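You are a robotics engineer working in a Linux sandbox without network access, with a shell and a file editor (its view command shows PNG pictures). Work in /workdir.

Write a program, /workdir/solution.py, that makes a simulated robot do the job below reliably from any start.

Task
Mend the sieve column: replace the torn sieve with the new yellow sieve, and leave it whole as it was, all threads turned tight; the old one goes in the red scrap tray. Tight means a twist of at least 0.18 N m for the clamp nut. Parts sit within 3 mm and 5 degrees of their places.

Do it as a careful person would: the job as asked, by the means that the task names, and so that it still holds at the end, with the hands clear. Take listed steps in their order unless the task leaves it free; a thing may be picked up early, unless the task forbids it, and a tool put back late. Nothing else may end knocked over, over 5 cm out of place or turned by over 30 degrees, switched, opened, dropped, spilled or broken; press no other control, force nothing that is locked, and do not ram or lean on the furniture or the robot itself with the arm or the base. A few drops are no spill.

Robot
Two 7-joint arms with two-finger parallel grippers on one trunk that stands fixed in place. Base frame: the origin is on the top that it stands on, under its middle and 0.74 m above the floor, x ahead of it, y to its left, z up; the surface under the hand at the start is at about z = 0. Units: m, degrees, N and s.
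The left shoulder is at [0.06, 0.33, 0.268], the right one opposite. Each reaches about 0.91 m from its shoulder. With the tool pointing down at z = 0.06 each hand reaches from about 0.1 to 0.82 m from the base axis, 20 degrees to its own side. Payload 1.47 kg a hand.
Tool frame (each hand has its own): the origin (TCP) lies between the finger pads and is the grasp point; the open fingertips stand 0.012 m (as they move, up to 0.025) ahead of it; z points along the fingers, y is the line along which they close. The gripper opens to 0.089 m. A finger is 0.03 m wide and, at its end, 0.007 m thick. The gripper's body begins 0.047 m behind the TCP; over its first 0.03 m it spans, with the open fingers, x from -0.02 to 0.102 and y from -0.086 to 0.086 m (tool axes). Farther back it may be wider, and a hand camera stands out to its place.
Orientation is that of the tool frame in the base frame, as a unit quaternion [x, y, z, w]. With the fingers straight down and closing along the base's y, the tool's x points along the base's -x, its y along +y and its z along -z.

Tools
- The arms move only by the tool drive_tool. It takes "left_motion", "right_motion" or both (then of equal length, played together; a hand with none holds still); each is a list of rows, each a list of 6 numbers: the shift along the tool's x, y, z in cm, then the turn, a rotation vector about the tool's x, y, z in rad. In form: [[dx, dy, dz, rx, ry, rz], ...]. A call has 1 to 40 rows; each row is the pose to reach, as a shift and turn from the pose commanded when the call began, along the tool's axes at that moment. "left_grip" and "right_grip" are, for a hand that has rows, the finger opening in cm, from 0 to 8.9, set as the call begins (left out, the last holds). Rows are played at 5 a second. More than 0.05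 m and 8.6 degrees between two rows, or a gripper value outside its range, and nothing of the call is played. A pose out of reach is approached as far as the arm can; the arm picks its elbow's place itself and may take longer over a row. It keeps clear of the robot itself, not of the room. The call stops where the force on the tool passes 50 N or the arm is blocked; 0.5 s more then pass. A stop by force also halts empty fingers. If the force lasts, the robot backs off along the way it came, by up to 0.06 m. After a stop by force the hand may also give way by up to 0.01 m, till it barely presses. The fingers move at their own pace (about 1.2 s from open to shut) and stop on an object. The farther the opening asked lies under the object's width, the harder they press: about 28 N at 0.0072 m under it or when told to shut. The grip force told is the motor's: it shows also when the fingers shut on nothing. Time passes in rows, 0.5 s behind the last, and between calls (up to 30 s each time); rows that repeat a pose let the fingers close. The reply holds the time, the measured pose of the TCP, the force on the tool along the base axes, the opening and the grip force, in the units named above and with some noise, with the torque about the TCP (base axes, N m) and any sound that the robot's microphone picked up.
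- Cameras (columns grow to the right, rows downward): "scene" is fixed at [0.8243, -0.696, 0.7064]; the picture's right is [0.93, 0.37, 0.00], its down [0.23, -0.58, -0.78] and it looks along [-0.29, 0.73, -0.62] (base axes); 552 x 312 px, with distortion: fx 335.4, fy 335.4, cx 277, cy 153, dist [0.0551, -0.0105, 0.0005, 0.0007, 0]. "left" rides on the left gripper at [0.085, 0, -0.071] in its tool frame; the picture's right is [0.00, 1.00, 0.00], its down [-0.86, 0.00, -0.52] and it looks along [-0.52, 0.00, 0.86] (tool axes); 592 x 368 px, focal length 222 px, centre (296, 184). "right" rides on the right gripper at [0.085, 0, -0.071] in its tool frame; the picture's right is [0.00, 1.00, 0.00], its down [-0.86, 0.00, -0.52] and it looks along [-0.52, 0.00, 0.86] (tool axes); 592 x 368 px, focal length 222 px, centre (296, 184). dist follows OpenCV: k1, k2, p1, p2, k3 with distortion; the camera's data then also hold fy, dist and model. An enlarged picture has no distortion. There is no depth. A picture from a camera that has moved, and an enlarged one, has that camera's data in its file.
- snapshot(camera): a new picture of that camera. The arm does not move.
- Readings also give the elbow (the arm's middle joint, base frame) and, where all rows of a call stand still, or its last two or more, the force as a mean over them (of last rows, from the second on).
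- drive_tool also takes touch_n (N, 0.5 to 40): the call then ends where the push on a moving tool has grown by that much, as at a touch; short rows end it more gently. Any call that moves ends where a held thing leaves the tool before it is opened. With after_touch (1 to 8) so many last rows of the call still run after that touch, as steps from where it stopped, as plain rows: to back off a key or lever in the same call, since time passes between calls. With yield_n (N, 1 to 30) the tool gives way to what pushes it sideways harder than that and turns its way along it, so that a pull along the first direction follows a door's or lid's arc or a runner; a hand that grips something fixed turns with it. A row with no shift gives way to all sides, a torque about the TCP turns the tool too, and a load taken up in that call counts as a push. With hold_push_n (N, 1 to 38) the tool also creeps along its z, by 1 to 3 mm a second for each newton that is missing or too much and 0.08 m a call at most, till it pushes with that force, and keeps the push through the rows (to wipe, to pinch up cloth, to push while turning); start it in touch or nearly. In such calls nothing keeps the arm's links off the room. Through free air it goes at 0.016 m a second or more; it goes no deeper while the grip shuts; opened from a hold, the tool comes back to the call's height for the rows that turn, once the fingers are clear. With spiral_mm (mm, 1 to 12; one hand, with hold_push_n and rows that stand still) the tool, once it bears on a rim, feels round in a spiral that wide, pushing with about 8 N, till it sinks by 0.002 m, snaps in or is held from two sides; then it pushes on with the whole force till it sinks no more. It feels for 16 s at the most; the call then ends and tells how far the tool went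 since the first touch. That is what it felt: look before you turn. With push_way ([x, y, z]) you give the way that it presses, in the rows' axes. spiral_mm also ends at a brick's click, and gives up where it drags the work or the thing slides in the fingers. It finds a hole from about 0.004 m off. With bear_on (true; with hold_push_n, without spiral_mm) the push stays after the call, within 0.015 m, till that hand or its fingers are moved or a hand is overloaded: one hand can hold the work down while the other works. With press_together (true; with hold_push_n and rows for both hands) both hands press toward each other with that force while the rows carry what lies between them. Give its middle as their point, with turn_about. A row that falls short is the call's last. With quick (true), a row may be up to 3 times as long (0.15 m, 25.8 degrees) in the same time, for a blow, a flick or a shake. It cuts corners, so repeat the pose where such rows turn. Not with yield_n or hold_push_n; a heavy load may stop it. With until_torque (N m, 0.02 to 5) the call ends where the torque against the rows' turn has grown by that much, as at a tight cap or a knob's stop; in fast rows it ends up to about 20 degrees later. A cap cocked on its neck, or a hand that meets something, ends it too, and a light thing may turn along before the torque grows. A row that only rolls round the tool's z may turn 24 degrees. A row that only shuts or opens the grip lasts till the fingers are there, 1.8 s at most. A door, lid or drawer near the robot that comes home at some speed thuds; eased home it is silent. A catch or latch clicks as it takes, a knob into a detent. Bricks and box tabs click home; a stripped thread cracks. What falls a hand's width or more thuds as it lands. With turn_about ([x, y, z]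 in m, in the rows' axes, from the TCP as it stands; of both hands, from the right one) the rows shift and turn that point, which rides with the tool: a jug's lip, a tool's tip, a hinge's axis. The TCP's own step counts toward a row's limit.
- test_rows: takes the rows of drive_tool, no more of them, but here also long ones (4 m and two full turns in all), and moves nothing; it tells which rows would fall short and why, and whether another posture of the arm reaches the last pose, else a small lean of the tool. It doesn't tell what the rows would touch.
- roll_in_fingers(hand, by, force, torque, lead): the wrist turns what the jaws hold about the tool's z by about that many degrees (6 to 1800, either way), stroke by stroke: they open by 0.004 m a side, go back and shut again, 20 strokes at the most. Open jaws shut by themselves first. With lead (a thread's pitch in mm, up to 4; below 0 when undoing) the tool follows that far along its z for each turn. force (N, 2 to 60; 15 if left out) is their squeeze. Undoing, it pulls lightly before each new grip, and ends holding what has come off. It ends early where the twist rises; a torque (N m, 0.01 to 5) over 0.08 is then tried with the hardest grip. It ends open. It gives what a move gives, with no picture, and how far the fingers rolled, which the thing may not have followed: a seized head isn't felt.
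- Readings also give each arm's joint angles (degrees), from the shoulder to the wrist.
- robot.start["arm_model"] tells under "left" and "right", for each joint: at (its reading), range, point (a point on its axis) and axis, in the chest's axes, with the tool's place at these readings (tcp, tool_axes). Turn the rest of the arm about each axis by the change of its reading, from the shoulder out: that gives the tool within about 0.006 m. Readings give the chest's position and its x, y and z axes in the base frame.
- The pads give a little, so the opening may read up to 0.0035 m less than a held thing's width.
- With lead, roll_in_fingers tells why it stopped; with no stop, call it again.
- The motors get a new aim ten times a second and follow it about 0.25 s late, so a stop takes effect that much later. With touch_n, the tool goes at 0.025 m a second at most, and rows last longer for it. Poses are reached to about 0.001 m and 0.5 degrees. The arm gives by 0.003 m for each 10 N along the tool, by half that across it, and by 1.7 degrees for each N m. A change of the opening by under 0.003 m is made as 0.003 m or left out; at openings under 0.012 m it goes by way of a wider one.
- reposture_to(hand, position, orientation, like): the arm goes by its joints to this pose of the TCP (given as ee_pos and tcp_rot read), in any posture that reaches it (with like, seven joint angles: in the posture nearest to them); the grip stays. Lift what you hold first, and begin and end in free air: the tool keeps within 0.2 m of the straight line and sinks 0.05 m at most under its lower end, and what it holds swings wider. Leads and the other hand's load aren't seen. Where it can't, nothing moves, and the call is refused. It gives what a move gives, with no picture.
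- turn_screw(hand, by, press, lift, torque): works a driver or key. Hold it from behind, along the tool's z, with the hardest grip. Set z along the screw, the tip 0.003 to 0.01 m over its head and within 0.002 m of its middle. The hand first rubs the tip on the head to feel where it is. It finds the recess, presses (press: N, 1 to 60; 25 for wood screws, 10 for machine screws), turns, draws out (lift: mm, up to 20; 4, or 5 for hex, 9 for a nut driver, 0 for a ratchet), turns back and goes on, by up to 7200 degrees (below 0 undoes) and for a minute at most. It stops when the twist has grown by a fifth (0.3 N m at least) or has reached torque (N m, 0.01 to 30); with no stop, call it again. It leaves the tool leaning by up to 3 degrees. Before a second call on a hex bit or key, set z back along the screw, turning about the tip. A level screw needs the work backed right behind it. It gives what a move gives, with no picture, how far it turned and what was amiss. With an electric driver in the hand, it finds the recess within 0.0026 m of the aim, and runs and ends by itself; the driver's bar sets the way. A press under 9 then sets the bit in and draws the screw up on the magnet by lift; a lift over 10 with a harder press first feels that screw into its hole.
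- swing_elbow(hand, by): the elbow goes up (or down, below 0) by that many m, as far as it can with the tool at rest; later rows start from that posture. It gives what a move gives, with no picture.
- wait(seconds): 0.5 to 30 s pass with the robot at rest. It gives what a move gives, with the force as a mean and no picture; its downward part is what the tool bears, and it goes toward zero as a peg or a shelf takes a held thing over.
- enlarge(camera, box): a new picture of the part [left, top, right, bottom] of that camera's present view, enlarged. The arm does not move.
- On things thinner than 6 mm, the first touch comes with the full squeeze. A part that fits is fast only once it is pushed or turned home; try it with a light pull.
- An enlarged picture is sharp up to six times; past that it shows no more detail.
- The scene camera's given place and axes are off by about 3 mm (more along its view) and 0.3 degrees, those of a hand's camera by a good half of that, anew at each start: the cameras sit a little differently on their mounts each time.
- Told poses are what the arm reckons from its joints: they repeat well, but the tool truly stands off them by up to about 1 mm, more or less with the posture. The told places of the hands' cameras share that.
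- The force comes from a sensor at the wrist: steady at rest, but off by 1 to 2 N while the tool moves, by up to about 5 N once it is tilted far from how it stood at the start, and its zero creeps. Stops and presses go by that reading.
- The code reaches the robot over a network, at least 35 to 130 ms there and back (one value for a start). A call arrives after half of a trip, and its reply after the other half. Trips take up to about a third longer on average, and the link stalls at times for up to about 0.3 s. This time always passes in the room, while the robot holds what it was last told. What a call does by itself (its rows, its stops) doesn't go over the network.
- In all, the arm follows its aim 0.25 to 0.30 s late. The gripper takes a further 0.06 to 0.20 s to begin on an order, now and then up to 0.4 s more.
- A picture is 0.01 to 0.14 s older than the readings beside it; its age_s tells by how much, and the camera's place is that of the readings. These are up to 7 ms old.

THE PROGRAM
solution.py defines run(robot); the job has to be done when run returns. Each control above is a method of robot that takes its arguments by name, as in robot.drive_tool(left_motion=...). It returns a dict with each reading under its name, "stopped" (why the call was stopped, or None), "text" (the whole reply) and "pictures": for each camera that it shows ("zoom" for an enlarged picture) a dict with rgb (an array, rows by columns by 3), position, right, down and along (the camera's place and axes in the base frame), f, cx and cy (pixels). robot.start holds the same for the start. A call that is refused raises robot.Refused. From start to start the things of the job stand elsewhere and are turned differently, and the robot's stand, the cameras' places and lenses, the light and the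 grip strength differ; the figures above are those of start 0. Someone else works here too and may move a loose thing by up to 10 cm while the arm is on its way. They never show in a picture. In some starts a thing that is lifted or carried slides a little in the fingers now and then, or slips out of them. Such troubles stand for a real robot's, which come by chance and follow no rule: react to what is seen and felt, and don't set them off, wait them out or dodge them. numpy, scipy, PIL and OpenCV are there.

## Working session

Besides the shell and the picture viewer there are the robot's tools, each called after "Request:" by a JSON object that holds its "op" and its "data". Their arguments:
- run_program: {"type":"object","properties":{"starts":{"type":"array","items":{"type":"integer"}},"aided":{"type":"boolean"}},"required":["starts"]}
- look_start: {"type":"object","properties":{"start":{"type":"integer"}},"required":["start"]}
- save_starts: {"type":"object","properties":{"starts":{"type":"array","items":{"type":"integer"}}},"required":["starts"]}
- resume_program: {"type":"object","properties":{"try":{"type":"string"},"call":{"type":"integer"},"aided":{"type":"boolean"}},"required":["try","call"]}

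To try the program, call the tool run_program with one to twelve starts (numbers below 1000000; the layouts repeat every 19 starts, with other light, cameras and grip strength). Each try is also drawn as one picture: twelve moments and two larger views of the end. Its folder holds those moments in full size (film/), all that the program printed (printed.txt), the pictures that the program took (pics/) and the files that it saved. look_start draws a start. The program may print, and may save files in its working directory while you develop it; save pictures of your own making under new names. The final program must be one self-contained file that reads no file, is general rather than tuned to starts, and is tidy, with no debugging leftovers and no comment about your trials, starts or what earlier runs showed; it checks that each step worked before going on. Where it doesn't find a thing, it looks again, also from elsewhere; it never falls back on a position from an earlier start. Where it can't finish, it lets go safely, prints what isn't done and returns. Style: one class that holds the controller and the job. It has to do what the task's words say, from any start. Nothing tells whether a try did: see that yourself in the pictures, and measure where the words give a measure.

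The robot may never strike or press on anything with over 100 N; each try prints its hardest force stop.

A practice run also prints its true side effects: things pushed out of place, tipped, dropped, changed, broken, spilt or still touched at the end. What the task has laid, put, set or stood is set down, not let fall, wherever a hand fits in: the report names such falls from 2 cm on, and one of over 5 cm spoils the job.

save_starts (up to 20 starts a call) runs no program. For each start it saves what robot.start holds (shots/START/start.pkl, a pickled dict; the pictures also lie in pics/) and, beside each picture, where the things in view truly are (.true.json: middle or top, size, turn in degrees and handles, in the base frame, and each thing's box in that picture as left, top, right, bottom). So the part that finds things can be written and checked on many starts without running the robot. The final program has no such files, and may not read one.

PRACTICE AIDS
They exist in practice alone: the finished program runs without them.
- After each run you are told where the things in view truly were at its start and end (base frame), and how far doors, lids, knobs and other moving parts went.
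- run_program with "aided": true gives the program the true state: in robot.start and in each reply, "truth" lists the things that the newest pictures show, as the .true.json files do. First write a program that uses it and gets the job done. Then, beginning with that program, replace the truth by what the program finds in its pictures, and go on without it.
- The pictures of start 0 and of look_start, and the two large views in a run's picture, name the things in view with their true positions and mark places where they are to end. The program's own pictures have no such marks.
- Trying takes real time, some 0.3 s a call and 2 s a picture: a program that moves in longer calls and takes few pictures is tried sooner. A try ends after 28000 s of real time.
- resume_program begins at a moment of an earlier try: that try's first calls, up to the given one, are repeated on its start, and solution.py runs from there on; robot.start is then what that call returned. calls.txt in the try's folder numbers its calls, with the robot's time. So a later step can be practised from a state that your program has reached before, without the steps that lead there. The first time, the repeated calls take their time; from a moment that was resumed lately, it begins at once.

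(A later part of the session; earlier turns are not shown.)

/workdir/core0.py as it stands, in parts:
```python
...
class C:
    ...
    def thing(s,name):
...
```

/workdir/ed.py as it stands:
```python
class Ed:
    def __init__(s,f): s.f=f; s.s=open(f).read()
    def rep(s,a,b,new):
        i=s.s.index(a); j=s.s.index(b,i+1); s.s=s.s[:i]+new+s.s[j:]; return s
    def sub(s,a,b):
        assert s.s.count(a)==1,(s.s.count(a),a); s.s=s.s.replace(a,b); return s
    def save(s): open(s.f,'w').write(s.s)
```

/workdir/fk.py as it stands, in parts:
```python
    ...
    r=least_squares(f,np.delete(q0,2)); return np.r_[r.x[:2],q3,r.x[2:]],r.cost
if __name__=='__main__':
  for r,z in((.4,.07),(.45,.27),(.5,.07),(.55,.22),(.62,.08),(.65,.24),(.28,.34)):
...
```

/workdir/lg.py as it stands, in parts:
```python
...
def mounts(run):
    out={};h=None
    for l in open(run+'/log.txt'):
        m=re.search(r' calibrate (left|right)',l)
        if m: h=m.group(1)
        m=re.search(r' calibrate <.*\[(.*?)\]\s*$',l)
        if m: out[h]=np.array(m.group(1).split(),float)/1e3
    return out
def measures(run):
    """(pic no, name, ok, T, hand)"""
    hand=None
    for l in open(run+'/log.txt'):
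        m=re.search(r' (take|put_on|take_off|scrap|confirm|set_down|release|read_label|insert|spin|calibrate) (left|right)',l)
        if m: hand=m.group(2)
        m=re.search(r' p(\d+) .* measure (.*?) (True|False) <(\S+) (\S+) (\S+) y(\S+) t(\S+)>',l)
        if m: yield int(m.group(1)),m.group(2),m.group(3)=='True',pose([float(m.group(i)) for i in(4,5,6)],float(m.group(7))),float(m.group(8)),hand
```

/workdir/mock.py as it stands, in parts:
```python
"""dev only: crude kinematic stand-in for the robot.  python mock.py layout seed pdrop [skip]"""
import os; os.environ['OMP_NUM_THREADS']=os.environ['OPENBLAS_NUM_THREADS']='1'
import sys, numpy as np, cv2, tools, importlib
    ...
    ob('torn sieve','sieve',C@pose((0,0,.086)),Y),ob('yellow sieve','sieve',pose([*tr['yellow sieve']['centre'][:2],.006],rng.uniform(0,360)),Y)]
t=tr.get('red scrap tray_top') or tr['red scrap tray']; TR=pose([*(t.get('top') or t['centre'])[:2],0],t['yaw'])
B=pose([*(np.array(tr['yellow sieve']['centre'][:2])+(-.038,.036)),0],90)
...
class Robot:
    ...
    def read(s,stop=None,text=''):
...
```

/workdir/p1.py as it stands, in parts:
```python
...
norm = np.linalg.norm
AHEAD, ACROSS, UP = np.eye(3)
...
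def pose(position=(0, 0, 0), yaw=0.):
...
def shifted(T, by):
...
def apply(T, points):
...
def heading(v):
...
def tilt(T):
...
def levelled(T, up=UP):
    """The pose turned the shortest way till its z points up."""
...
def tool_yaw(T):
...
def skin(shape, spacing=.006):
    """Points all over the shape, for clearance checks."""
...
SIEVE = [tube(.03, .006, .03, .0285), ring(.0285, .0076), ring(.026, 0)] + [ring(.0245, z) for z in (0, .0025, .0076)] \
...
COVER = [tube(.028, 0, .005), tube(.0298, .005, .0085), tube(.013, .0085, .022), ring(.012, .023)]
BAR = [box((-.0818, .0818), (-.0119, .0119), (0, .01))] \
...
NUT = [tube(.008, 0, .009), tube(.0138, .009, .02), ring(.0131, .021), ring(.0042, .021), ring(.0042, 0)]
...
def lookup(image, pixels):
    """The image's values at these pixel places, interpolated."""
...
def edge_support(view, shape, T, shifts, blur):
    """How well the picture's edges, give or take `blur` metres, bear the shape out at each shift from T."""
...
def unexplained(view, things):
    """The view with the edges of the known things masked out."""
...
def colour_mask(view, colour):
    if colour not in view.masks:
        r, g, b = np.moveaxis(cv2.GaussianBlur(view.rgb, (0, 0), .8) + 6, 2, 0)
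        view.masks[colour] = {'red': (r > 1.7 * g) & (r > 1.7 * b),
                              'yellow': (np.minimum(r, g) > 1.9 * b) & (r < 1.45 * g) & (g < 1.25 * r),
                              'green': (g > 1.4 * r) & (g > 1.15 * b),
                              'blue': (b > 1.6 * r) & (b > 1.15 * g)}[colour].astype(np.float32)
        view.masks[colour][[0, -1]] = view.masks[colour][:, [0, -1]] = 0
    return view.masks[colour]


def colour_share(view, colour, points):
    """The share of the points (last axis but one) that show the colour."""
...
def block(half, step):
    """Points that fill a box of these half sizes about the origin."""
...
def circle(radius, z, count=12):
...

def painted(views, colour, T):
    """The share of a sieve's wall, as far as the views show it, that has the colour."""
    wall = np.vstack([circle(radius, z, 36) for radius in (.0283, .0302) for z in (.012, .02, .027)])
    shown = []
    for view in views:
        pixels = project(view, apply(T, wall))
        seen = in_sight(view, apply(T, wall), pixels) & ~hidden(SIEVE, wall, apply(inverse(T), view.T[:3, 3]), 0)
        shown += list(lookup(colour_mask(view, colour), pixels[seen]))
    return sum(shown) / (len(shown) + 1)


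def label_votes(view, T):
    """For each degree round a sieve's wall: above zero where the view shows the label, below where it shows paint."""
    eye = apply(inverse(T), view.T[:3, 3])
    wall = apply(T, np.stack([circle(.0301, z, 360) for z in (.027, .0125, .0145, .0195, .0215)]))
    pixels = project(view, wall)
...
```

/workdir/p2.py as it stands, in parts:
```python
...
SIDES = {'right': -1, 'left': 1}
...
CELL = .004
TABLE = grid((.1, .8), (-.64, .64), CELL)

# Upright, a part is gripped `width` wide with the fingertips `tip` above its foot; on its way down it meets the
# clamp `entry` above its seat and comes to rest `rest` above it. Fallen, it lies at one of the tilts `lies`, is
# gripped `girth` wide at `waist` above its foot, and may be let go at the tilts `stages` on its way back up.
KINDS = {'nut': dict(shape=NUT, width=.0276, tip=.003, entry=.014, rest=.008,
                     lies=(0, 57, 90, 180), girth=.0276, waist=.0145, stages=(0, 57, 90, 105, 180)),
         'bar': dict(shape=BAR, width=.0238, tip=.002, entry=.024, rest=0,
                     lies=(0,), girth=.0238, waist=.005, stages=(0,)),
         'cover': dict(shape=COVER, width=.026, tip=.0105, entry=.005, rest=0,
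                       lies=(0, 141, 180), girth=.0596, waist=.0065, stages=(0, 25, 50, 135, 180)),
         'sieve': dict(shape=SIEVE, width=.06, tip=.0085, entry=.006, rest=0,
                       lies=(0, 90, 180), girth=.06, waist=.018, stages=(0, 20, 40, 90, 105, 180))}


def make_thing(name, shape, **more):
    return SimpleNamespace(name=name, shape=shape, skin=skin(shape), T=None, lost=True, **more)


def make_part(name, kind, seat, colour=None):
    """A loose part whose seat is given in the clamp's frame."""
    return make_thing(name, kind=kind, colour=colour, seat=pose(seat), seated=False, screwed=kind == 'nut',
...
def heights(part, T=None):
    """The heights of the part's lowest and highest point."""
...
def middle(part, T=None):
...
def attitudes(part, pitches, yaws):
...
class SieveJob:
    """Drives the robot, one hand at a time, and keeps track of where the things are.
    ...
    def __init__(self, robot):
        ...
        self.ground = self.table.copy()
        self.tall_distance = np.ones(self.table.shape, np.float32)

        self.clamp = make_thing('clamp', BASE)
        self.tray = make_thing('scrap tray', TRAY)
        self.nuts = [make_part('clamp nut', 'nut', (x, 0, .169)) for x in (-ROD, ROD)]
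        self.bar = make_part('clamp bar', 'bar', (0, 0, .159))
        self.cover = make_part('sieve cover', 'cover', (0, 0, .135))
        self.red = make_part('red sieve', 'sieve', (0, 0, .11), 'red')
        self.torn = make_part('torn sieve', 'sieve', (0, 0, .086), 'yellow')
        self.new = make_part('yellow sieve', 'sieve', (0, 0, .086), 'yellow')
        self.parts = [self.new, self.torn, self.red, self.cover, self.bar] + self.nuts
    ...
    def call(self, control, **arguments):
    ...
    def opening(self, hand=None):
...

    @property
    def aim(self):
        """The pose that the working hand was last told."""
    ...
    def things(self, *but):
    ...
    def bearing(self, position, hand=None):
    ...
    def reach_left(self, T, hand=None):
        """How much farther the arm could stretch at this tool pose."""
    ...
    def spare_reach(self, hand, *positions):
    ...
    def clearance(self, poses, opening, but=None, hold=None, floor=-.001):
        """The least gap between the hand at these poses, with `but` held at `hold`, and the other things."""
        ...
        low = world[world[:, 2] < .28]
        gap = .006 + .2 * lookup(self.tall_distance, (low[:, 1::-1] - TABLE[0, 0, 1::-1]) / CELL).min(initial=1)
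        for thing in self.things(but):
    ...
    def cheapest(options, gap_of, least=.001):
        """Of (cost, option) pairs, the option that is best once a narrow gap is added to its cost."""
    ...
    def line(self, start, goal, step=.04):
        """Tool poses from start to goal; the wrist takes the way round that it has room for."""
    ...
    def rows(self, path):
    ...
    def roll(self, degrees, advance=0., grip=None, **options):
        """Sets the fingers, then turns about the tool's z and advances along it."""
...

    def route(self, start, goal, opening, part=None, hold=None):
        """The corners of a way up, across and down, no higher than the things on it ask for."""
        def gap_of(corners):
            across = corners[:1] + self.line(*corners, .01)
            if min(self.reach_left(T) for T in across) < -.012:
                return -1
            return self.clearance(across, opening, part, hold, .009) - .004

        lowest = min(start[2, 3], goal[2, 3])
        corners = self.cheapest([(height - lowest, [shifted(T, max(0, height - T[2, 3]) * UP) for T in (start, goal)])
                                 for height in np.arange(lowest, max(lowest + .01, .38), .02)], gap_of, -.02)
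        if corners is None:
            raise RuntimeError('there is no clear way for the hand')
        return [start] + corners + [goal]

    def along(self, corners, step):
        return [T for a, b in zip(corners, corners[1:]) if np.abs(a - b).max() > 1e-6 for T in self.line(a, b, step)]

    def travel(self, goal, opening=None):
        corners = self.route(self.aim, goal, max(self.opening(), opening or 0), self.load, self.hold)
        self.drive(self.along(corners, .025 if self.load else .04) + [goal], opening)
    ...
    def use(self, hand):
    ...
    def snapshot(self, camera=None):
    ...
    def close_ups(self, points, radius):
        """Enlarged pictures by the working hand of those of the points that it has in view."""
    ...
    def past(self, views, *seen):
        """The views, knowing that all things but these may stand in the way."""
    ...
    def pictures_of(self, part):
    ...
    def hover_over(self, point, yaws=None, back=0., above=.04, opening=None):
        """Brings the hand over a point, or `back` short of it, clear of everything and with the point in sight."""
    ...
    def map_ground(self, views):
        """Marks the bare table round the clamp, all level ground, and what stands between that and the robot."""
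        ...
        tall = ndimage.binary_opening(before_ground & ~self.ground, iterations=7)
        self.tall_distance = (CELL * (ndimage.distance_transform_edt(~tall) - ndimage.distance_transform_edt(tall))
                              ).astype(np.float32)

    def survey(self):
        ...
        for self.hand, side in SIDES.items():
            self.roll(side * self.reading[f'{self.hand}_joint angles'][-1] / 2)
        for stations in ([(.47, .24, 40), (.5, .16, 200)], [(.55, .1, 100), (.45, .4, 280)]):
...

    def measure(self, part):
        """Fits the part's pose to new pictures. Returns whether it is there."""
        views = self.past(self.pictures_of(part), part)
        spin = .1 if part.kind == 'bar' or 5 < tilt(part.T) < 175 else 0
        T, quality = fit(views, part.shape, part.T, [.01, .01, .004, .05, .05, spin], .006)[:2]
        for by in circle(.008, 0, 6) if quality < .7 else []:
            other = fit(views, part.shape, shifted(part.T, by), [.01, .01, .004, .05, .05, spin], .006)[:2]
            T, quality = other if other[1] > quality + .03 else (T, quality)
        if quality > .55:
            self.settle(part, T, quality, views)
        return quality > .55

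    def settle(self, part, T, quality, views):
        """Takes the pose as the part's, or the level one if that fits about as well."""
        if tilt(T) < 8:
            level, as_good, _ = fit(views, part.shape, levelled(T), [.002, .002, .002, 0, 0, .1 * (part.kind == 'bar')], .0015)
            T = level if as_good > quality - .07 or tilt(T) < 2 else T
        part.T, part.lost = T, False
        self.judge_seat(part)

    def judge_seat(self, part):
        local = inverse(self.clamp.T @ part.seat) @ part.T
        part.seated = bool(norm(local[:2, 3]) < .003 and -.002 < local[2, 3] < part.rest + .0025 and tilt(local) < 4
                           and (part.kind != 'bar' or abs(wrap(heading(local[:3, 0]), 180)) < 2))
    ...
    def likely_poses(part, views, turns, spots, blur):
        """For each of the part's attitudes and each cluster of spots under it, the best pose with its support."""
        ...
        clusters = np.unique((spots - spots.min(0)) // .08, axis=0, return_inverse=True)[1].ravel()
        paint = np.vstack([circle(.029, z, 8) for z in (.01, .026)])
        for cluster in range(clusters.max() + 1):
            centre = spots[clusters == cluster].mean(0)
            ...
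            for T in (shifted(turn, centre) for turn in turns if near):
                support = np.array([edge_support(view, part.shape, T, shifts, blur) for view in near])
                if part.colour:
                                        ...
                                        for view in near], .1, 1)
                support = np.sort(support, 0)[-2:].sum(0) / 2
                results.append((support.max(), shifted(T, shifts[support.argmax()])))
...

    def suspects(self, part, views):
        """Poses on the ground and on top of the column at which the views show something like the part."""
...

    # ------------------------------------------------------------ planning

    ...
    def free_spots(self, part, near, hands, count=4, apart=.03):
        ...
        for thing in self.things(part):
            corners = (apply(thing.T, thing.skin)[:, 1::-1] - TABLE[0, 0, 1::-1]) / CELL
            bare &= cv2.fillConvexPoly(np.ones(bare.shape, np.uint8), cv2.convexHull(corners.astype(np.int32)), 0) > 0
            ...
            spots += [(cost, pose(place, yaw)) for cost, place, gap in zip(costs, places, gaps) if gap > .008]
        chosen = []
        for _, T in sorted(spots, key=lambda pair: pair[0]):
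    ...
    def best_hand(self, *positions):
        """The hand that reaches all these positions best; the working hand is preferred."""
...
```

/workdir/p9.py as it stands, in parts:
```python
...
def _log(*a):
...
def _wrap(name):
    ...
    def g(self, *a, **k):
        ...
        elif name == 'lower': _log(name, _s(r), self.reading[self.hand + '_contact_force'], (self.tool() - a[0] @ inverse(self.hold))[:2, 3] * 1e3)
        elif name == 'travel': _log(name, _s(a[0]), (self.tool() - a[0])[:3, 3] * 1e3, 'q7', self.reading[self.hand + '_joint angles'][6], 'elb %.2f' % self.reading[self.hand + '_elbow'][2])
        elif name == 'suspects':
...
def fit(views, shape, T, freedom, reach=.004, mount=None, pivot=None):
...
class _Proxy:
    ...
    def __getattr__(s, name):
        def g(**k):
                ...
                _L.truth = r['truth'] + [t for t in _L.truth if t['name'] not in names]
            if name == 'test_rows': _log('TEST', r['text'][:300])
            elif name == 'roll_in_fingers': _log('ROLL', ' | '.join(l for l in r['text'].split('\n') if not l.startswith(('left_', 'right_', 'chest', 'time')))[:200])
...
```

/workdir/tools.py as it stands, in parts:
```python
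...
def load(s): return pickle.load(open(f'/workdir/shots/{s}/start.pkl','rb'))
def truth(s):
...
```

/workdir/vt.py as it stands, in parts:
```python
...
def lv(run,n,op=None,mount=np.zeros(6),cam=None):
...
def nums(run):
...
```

```bash
cd /workdir && cp p1.py p1_v2.py && cp p2.py p2_v2.py && python - <<'E'
from ed import Ed
e=Ed('p1.py')
e.sub("""                              'blue': (b > 1.6 * r) & (b > 1.15 * g)}[colour].astype(np.float32)""",
"""                              'blue': (b > 1.6 * r) & (b > 1.15 * g),
                              'dark': (np.maximum(r, b) < 130) & (np.abs(r - b) < 25)}[colour].astype(np.float32)""")
e.rep("def painted(views, colour, T):","def label_votes",'''def painted(view, part, T, shifts=np.zeros((1, 3))):
    """For each shift from T: one where the view shows the part's colour, and less where it doesn't."""
    if part.colour is None:
        return np.ones(len(shifts))
    points = apply(T, np.vstack([circle(radius, z, 8) for radius, z in part.paint]))
    return np.clip(colour_share(view, part.colour, points + shifts[:, None]) / (.7 if part.colour == 'dark' else .4), .1, 1)


''')
e.save()
e=Ed('p2.py')
e.rep("# Upright, a part is gripped","def make_thing",'''# Upright, a part is gripped `width` wide with the fingertips `tip` above its foot; on its way down it meets the
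# clamp `entry` above its seat and comes to rest `rest` above it. Fallen, it lies at one of the tilts `lies`, is
# gripped `girth` wide at `waist` above its foot, and may be let go at the tilts `stages` on its way back up.
# Pictures tell its turn about those of its axes that `turns` marks, and its colour on the circles `paint`.
KINDS = {'nut': dict(shape=NUT, width=.0276, tip=.003, entry=.014, rest=.008,
                     lies=(0, 57, 90, 180), girth=.0276, waist=.0145, stages=(0, 57, 90, 105, 180),
                     turns=(1, 1, 0), paint=((.009, .011), (.009, .018))),
         'bar': dict(shape=BAR, width=.0238, tip=.002, entry=.024, rest=0,
                     lies=(0,), girth=.0238, waist=.005, stages=(0,),
                     turns=(0, 1, 1), paint=()),
         'cover': dict(shape=COVER, width=.026, tip=.0105, entry=.005, rest=0,
                       lies=(0, 141, 180), girth=.0596, waist=.0065, stages=(0, 25, 50, 135, 180),
                       turns=(1, 1, 0), paint=((.024, .005), (.008, .015))),
         'sieve': dict(shape=SIEVE, width=.06, tip=.0085, entry=.006, rest=0,
                       lies=(0, 90, 180), girth=.06, waist=.018, stages=(0, 20, 40, 90, 105, 180),
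                       turns=(1, 1, 0), paint=((.029, .01), (.029, .026)))}


''')
e.sub("""(x, 0, .169)) for x""","""(x, 0, .169), 'dark') for x""")
e.sub("""'cover', (0, 0, .135))""","""'cover', (0, 0, .135), 'dark')""")
e.sub("""        self.tall_distance = np.ones(self.table.shape, np.float32)
""","""        self.tall_distance = np.ones(self.table.shape, np.float32)
        self.edge_distance = self.tall_distance.copy()
""")
e.sub("""    @property
    def aim(self):""","""    def joints(self):
        return self.reading[f'{self.hand}_joint angles']

    @property
    def aim(self):""")
e.sub("self.roll(side * self.reading[f'{self.hand}_joint angles'][-1] / 2)","self.roll(side * self.joints()[6] / 2)")
e.sub("""        gap = .006 + .2 * lookup(self.tall_distance, (low[:, 1::-1] - TABLE[0, 0, 1::-1]) / CELL).min(initial=1)""",
"""        gap = .006 + .2 * lookup(self.tall_distance, cells(low)).min(initial=1)""")
e.sub("""def make_thing(name""","""def cells(points):
    \"\"\"Where the points lie on a map of the table, as columns and rows.\"\"\"
    return (points[..., 1::-1] - TABLE[0, 0, 1::-1]) / CELL


def depth_into(mask):
    \"\"\"For each cell of a map, how far it lies inside the mask; below zero outside.\"\"\"
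    return (CELL * (ndimage.distance_transform_edt(mask) - ndimage.distance_transform_edt(~mask))).astype(np.float32)


def make_thing(name""")
e.rep("    def route(self, start","    def along(",'''    def route(self, start, goal, opening, part=None, hold=None):
        """The corners of a way up, across and down, no higher than the things on it ask for."""
        def gap_of(corners):
            across = corners[:1] + self.line(*corners, .01)
            if min(self.reach_left(T) for T in across) < -.012:
                return -1
            return self.clearance(across, opening, part, hold, floor) - .004

        lowest, floor = min(start[2, 3], goal[2, 3]), .04 if norm((goal - start)[:2, 3]) > .06 else .009
        least = min(.002, *(self.clearance([T], opening, part, hold, -1) for T in (start, goal))) - .006
        corners = self.cheapest([(height - lowest, [shifted(T, max(0, height - T[2, 3]) * UP) for T in (start, goal)])
                                 for height in np.arange(lowest, max(lowest + .01, .38), .02)], gap_of, least)
        if corners is None:
            raise RuntimeError('there is no clear way for the hand')
        return [start] + corners + [goal]

''')
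e.sub("""    def travel(self, goal, opening=None):
        corners""",'''    def raise_elbow(self):
        """Left alone, the elbow drifts to one side till the shoulder meets its stop."""
        if abs(self.joints()[2]) > 25:
            self.call('swing_elbow', hand=self.hand, by=.2)
        if abs(self.joints()[2]) > 30 and tilt(self.aim) > 175 \\
                and self.clearance([self.aim], self.opening(), self.load, self.hold, .012) > .012:
            like = np.array(self.joints()) * (0, 1, 0, 1, 0, 1, 1)
            like[0] = -SIDES[self.hand] * self.bearing(self.aim[:3, 3])
            self.call('reposture_to', hand=self.hand, position=self.aim[:3, 3].tolist(), like=like.tolist(),
                      orientation=Rotation.from_matrix(self.aim[:3, :3]).as_quat().tolist())

    def travel(self, goal, opening=None):
        self.raise_elbow()
        corners''')
e.sub("""        self.tall_distance = (CELL * (ndimage.distance_transform_edt(~tall) - ndimage.distance_transform_edt(tall))
                              ).astype(np.float32)
""","""        self.tall_distance, self.edge_distance = depth_into(~tall), depth_into(before_ground)
""")
e.rep("    def measure(self, part):","    def judge_seat",'''    def measure(self, part):
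        """Fits the part's pose to new pictures. Returns whether it is there."""
        def fitted(T):
            return fit(views, part.shape, T, np.r_[.01, .01, .004, .05 * np.array(part.turns)], .006, pivot=T)[:2]

        views = self.past(self.pictures_of(part), part)
        T, quality = fitted(part.T)
        for by in circle(.008, 0, 6) if quality < .7 else []:
            other = fitted(shifted(part.T, by))
            T, quality = other if other[1] > quality + .03 else (T, quality)
        if quality > .5:
            self.settle(part, T, quality, views)
        return quality > .5

    def settle(self, part, T, quality, views):
        """Takes the pose as the part's, or the level one if that fits about as well."""
        if tilt(T) < 12:
            level, as_good, _ = fit(views, part.shape, levelled(T), [.002, .002, .002, 0, 0, .1 * part.turns[2]], .0025)
            T = level if as_good > quality - .07 or tilt(T) < 2 else T
        part.T, part.lost = T, False
        self.judge_seat(part)

''')
e.sub("""        paint = np.vstack([circle(.029, z, 8) for z in (.01, .026)])
""","")
e.rep("                support = np.array([edge_support(view, part.shape","                support = np.sort(","""                support = [edge_support(view, part.shape, T, shifts, blur) * painted(view, part, T, shifts) for view in near]
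""")
e.rep("    def suspects(self","    # ------------------------------------------------------------ planning",'''    def try_pose(self, part, views, start):
        """The part's pose as fitted from this start, and how well the views bear it out."""
        T, quality, _ = fit(views, part.shape, start, np.r_[[.006] * 3, .2 * np.array(part.turns)], .005, pivot=start)
        taken = any(norm(middle(other) - middle(part, T)) < .012 for other in self.parts if not other.lost)
        if taken or heights(part, T)[0] < -.005:
            return start, 0.
        return T, quality * np.mean([painted(view, part, T) for view in views])

    def suspects(self, part, views):
        """Poses on the ground and on the column at which the views show something like the part, the best first."""
        def nearness(T):
            return 1 / (1 + norm((middle(part, T) - middle(part))[:2]))

        ground = ndimage.binary_dilation(self.ground, iterations=8) & (self.tall_distance > -.02) & (self.edge_distance > 0)
        top = max([heights(other)[1] for other in self.parts if other.seated and other.kind != 'nut'] + [.092])
        aloft = apply(self.clamp.T, block((.08 if part.kind == 'nut' else .03, .03, .03), .006) + top * UP)
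        turns = attitudes(part, part.lies, range(0, 180, 5) if part.kind == 'bar' else range(0, 360, 60))
        masked = [unexplained(view, self.things()) for view in views]
        results = [result for spots in (TABLE[::2, ::2][ground[::2, ::2]] + .003 * UP, aloft)
                   for result in self.likely_poses(part, masked, turns, spots, .005) if result[0] > .08]
        starts = [self.clamp.T @ part.seat]
        for _, T in sorted(results, key=lambda result: -result[0] * nearness(result[1])):
            if len(starts) < 60 and sum(norm(middle(part, T) - middle(part, other)) < .03 for other in starts) < 4:
                starts.append(T)
        views = self.past([view for view in views if view.camera != 'scene'])
        results = [self.try_pose(part, views, T) for T in starts]
        return [T for T, quality in sorted(results, key=lambda result: -result[1] * nearness(result[0])) if quality > .25]

    def recognise(self, part, views, guess):
        """The pose near the guess that fits the part to the views best, and how well."""
        if part.kind == 'bar':
            turns = attitudes(part, range(-18, 19, 6), heading(guess[:3, 0]) + np.arange(-6, 7, 3))
        else:
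            turns = attitudes(part, range(15, 180, 15), range(0, 360, 30)) + attitudes(part, part.lies, range(15, 360, 30))
        spots = block((.016, .016, .012), .004) + middle(part, guess) * (1, 1, 0) + heights(part, guess)[0] * UP
        starts = [T for _, T in self.likely_poses(part, views, turns, spots[spots[:, 2] > -.005], .003)]
        starts = [guess] + starts[4:8] + sum(([T for T in starts if round(tilt(T) / 45) == band][:4] for band in range(5)), [])
        views = self.past(views)
        return max((self.try_pose(part, views, T) for T in starts), key=lambda result: result[1])

    def confirm(self, part, guess):
        """Looks closely from two sides at a suspect. Returns whether it is the part."""
        self.use(self.best_hand(middle(part, guess) + .09 * UP))
        views, yaws = [], None
        for least in (.33, .52 if part.kind == 'bar' else .6):
            self.hover_over(middle(part, guess), yaws, above=.08, opening=.075)
            views += self.close_ups([middle(part, guess)], .03 + part.skin[:, 0].max())
            guess, quality = self.recognise(part, views, guess)
            if quality < least:
                return False
            yaws = tool_yaw(self.aim) + np.arange(90, 271, 15)
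        self.settle(part, guess, quality, self.past(views))
        return True

    def search(self, part):
        """Looks for a lost part from above: round where it was last seen, then all over the table."""
        self.call('wait', seconds=2)
        last, seen = middle(part), []
        stations = [np.array([x, y, 0]) for x, y in ((.55, 0), (.45, -.2), (.45, .2), (.55, -.42), (.55, .42))]
        for station in [last] + sorted(stations, key=lambda station: norm(station - last)):
            station = np.r_[np.clip(station[:2], (.42, -.5), (.58, .5)), .23]
            self.use(self.best_hand(station + .04 * UP))
            views = [self.snapshot('scene')]
            for winding in (60, 180, 300)[::1 if self.winding(self.aim) < 180 else -1]:
                self.hover_over(station, [self.bearing(station) + winding], opening=.075)
                views.append(self.snapshot())
            suspects = [T for T in self.suspects(part, views) if sum(norm(middle(part, T) - place) < .025 for place in seen) < 2
                        and max(self.spare_reach(hand, middle(part, T) + .03 * UP) for hand in SIDES) > 0]
            for _ in range(3):
                if suspects:
                    seen.append(middle(part, suspects[0]))
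                    if self.confirm(part, suspects[0]):
                        self.map_ground(views[1:])
                        return
                    suspects = [T for T in suspects if norm(middle(part, T) - seen[-1]) > .025]
        raise LookupError(f'the {part.name} is not to be found')

''')
e.rep("            corners = (apply(thing.T, thing.skin)[:, 1::-1]","        chosen = []","""            corners = cv2.convexHull(cells(apply(thing.T, thing.skin)).astype(np.int32))
            bare &= cv2.fillConvexPoly(np.ones(bare.shape, np.uint8), corners, 0) > 0
        room = depth_into(bare)
        places = TABLE[::3, ::3][room[::3, ::3] > .02]
        places = places[[min(self.spare_reach(hand, p + .12 * UP) for hand in hands) > .02 for p in places]]
        costs = norm((places - near)[:, :2], axis=1) + 2 * (.1 - lookup(self.tall_distance, cells(places))).clip(0) \\
            + (.12 - lookup(self.edge_distance, cells(places))).clip(0)
        radius, spots = part.skin[:, 1].max(), []
        for yaw in range(0, 180, 15) if part.kind == 'bar' else [0]:
            spine = apply(pose(yaw=yaw), np.outer(np.linspace(-1, 1, 9), (part.skin[:, 0].max() - radius, 0, 0)))
            gaps = lookup(room, cells(places[:, None] + spine)).min(1) - radius
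            spots += [(cost + 5 * max(0, .04 - gap), pose(place, yaw))
                      for cost, place, gap in zip(costs, places, gaps) if gap > .008]
""")
e.save()
e=Ed('p9.py')
e.sub("'q7', self.reading[self.hand + '_joint angles'][6], 'elb %.2f' % self.reading[self.hand + '_elbow'][2])","'q1237', np.round(self.joints()).astype(int)[[0, 1, 2, 6]], 'elb %.2f' % self.reading[self.hand + '_elbow'][2])")
e.sub("            if name == 'test_rows':","            if name in ('swing_elbow', 'reposture_to'): _log(name.upper(), np.round(r[k['hand'] + '_joint angles']).astype(int))\n            if name == 'test_rows':")
e.save()
E
cat > st.py <<'E'
"""offline test of suspects() on the searches of a run"""
import os; os.environ['OMP_NUM_THREADS']=os.environ['OPENBLAS_NUM_THREADS']='1'
import sys,time,json,tools
from lg import *
cv2.setNumThreads(1)
S=SimpleNamespace(); exec(open('p1.py').read()+open('p2.py').read(),S.__dict__)
def P(m,i): return pose([float(m.group(i+j)) for j in range(3)],float(m.group(i+3)))
RX=r'<(\S+) (\S+) (\S+) y(\S+) t(\S+)>'
def searches(run):
    s=int(run.split('start')[1]); st=tools.load(s%19); job=S.SieveJob(SimpleNamespace(start=st)); job.mounts=mounts(run)
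    m=cv2.imread(run+'/map_dev.png')[::-1,::-1]; job.table,job.ground=m[...,0]>0,m[...,1]>0
    job.tall_distance=S.depth_into(m[...,2]==0); job.edge_distance=S.depth_into(np.logical_or.accumulate(job.ground[::-1])[::-1])
    tr=tools.truth(s%19); t=tr.get('red scrap tray_top') or tr['red scrap tray']; job.tray.T=pose([*(t.get('top') or t['centre'])[:2],0],t['yaw']); job.tray.lost=False
    job.new.T=pose([*tr['yellow sieve']['centre'][:2],.006]); job.new.lost=False; cur=None; nn=nums(run); nn=[x for x in nn if x[0]>0]; pend=None
    for l in open(run+'/log.txt'):
        m=re.search(r' calibrate '+RX,l)
        if m and job.clamp.T is None:
            job.clamp.T=P(m,1); job.clamp.lost=False
            for p in job.parts[1:]: p.T,p.lost,p.seated=job.clamp.T@p.seat,False,True
        m=re.search(r' take \w+ (.*?) '+RX,l)
        if m: cur=min([p for p in job.parts if p.name==m.group(1)],key=lambda p:norm((p.T-P(m,2))[:2,3]))
        m=re.search(r' (set_down|insert) \w+ '+RX,l)
        if m: goal=P(m,2)
        if re.search(r' release ',l): cur.T=goal; job.judge_seat(cur)
        m=re.search(r' measure (.*?) True '+RX,l)
        if m and float(m.group(6))==0:
            p=min([p for p in job.parts if p.name==m.group(1)],key=lambda p:norm((p.T-P(m,2))[:3,3])+9*(p is not cur and 'slip' in str(pend))); p.T=P(m,2); p.lost=False; job.judge_seat(p); pend=None
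        if 'slipped' in l: cur.lost=True; pend='slip'
        m=re.search(r' p(\d+) .* suspects ',l)
        if m:
            k=int(m.group(1)); vs=[]
            for n,c in nn[k-4:k]:
                v=lv(run,n,None if c=='scene' else .075,job.mounts.get(c,np.zeros(6)),c); vs.append(v)
            yield k,job,vs
if __name__=='__main__':
  rng=np.random.default_rng(0)
  for s in sys.argv[2:]:
    run=f'runs/{sys.argv[1]}_start{s}'; done=0
    for k,job,vs in searches(run):
        if done>=3: break
        done+=1; out=[]
        for p in job.parts:
            T,was,seat=p.T,p.lost,p.seated
            if was and (int(s),p.kind) not in((19,'bar'),(28,'cover')): continue
            if (p.seated and not was) or norm((T-vs[2].tool)[:2,3])>.2: continue
            p.lost,p.seated=True,False; a=rng.uniform(0,6.3); p.T=shifted(T,.08*np.array([np.cos(a),np.sin(a),0])); t0=time.time()
            sus=job.suspects(p,vs); q=[job.try_pose(p,job.past(vs[1:]),x)[1] for x in sus[:12]]
            d=[norm(S.middle(p,x)-S.middle(p,T)) for x in sus[:12]]
            seen=[];rank=None
            for x,dd in zip(sus,d):
                if dd<.015: rank=len(seen); break
                if all(norm(S.middle(p,x)-y)>.025 for y in seen): seen.append(S.middle(p,x))
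            out.append('%s r%s q%.2f/%.2f %.0fs'%(p.name.replace('clamp ','').replace('sieve',''),rank,max([a for a,b in zip(q,d) if b<.015]+[0]),max([a for a,b in zip(q,d) if b>.03]+[0]),time.time()-t0))
            p.T,p.lost,p.seated=T,was,seat
        print(s,k,' | '.join(out),flush=True)
E
(python st.py 016 19 21 22 26 & python st.py 016 23 28 30; wait) 2>&1 | tail -40
```

```text
23 69 nut r0 q0.63/0.62 16s | nut r2 q0.45/0.62 15s
19 66 bar r0 q0.89/0.37 30s | nut r0 q0.88/0.43 16s | nut r0 q0.53/0.43 15s
23 102 red  r0 q0.58/0.00 14s |  cover rNone q0.00/0.37 12s | nut r0 q0.64/0.62 15s | nut rNone q0.00/0.62 14s
19 78 bar r0 q0.59/0.39 28s | nut r0 q0.66/0.41 14s | nut r0 q0.51/0.41 13s
23 175 yellow  r1 q0.31/0.25 7s | nut r0 q0.00/0.60 14s | nut r0 q0.66/0.60 14s
19 89 bar r0 q0.87/0.49 26s | nut r0 q0.86/0.55 13s
28 78  cover r0 q0.89/0.38 13s | bar r0 q0.83/0.57 29s | nut r0 q0.96/0.55 14s | nut r0 q0.71/0.55 14s
21 84 bar r0 q0.00/0.31 26s | nut r0 q0.89/0.62 13s | nut r0 q0.86/0.62 13s
22 52 
22 64 yellow  r0 q0.50/0.00 7s
28 89  cover r0 q0.88/0.38 13s | bar r0 q0.83/0.59 28s | nut r0 q0.96/0.56 14s | nut r0 q0.70/0.56 14s
22 142 torn  r0 q0.49/0.00 9s | bar r0 q0.72/0.35 27s | nut r0 q0.88/0.59 13s
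26 123 red  rNone q0.00/0.73 10s | nut r0 q0.94/0.60 14s
28 99  cover r0 q0.60/0.33 13s | bar r0 q0.82/0.45 28s | nut r0 q0.84/0.45 14s | nut r0 q0.82/0.36 14s
30 111 
30 122 
```

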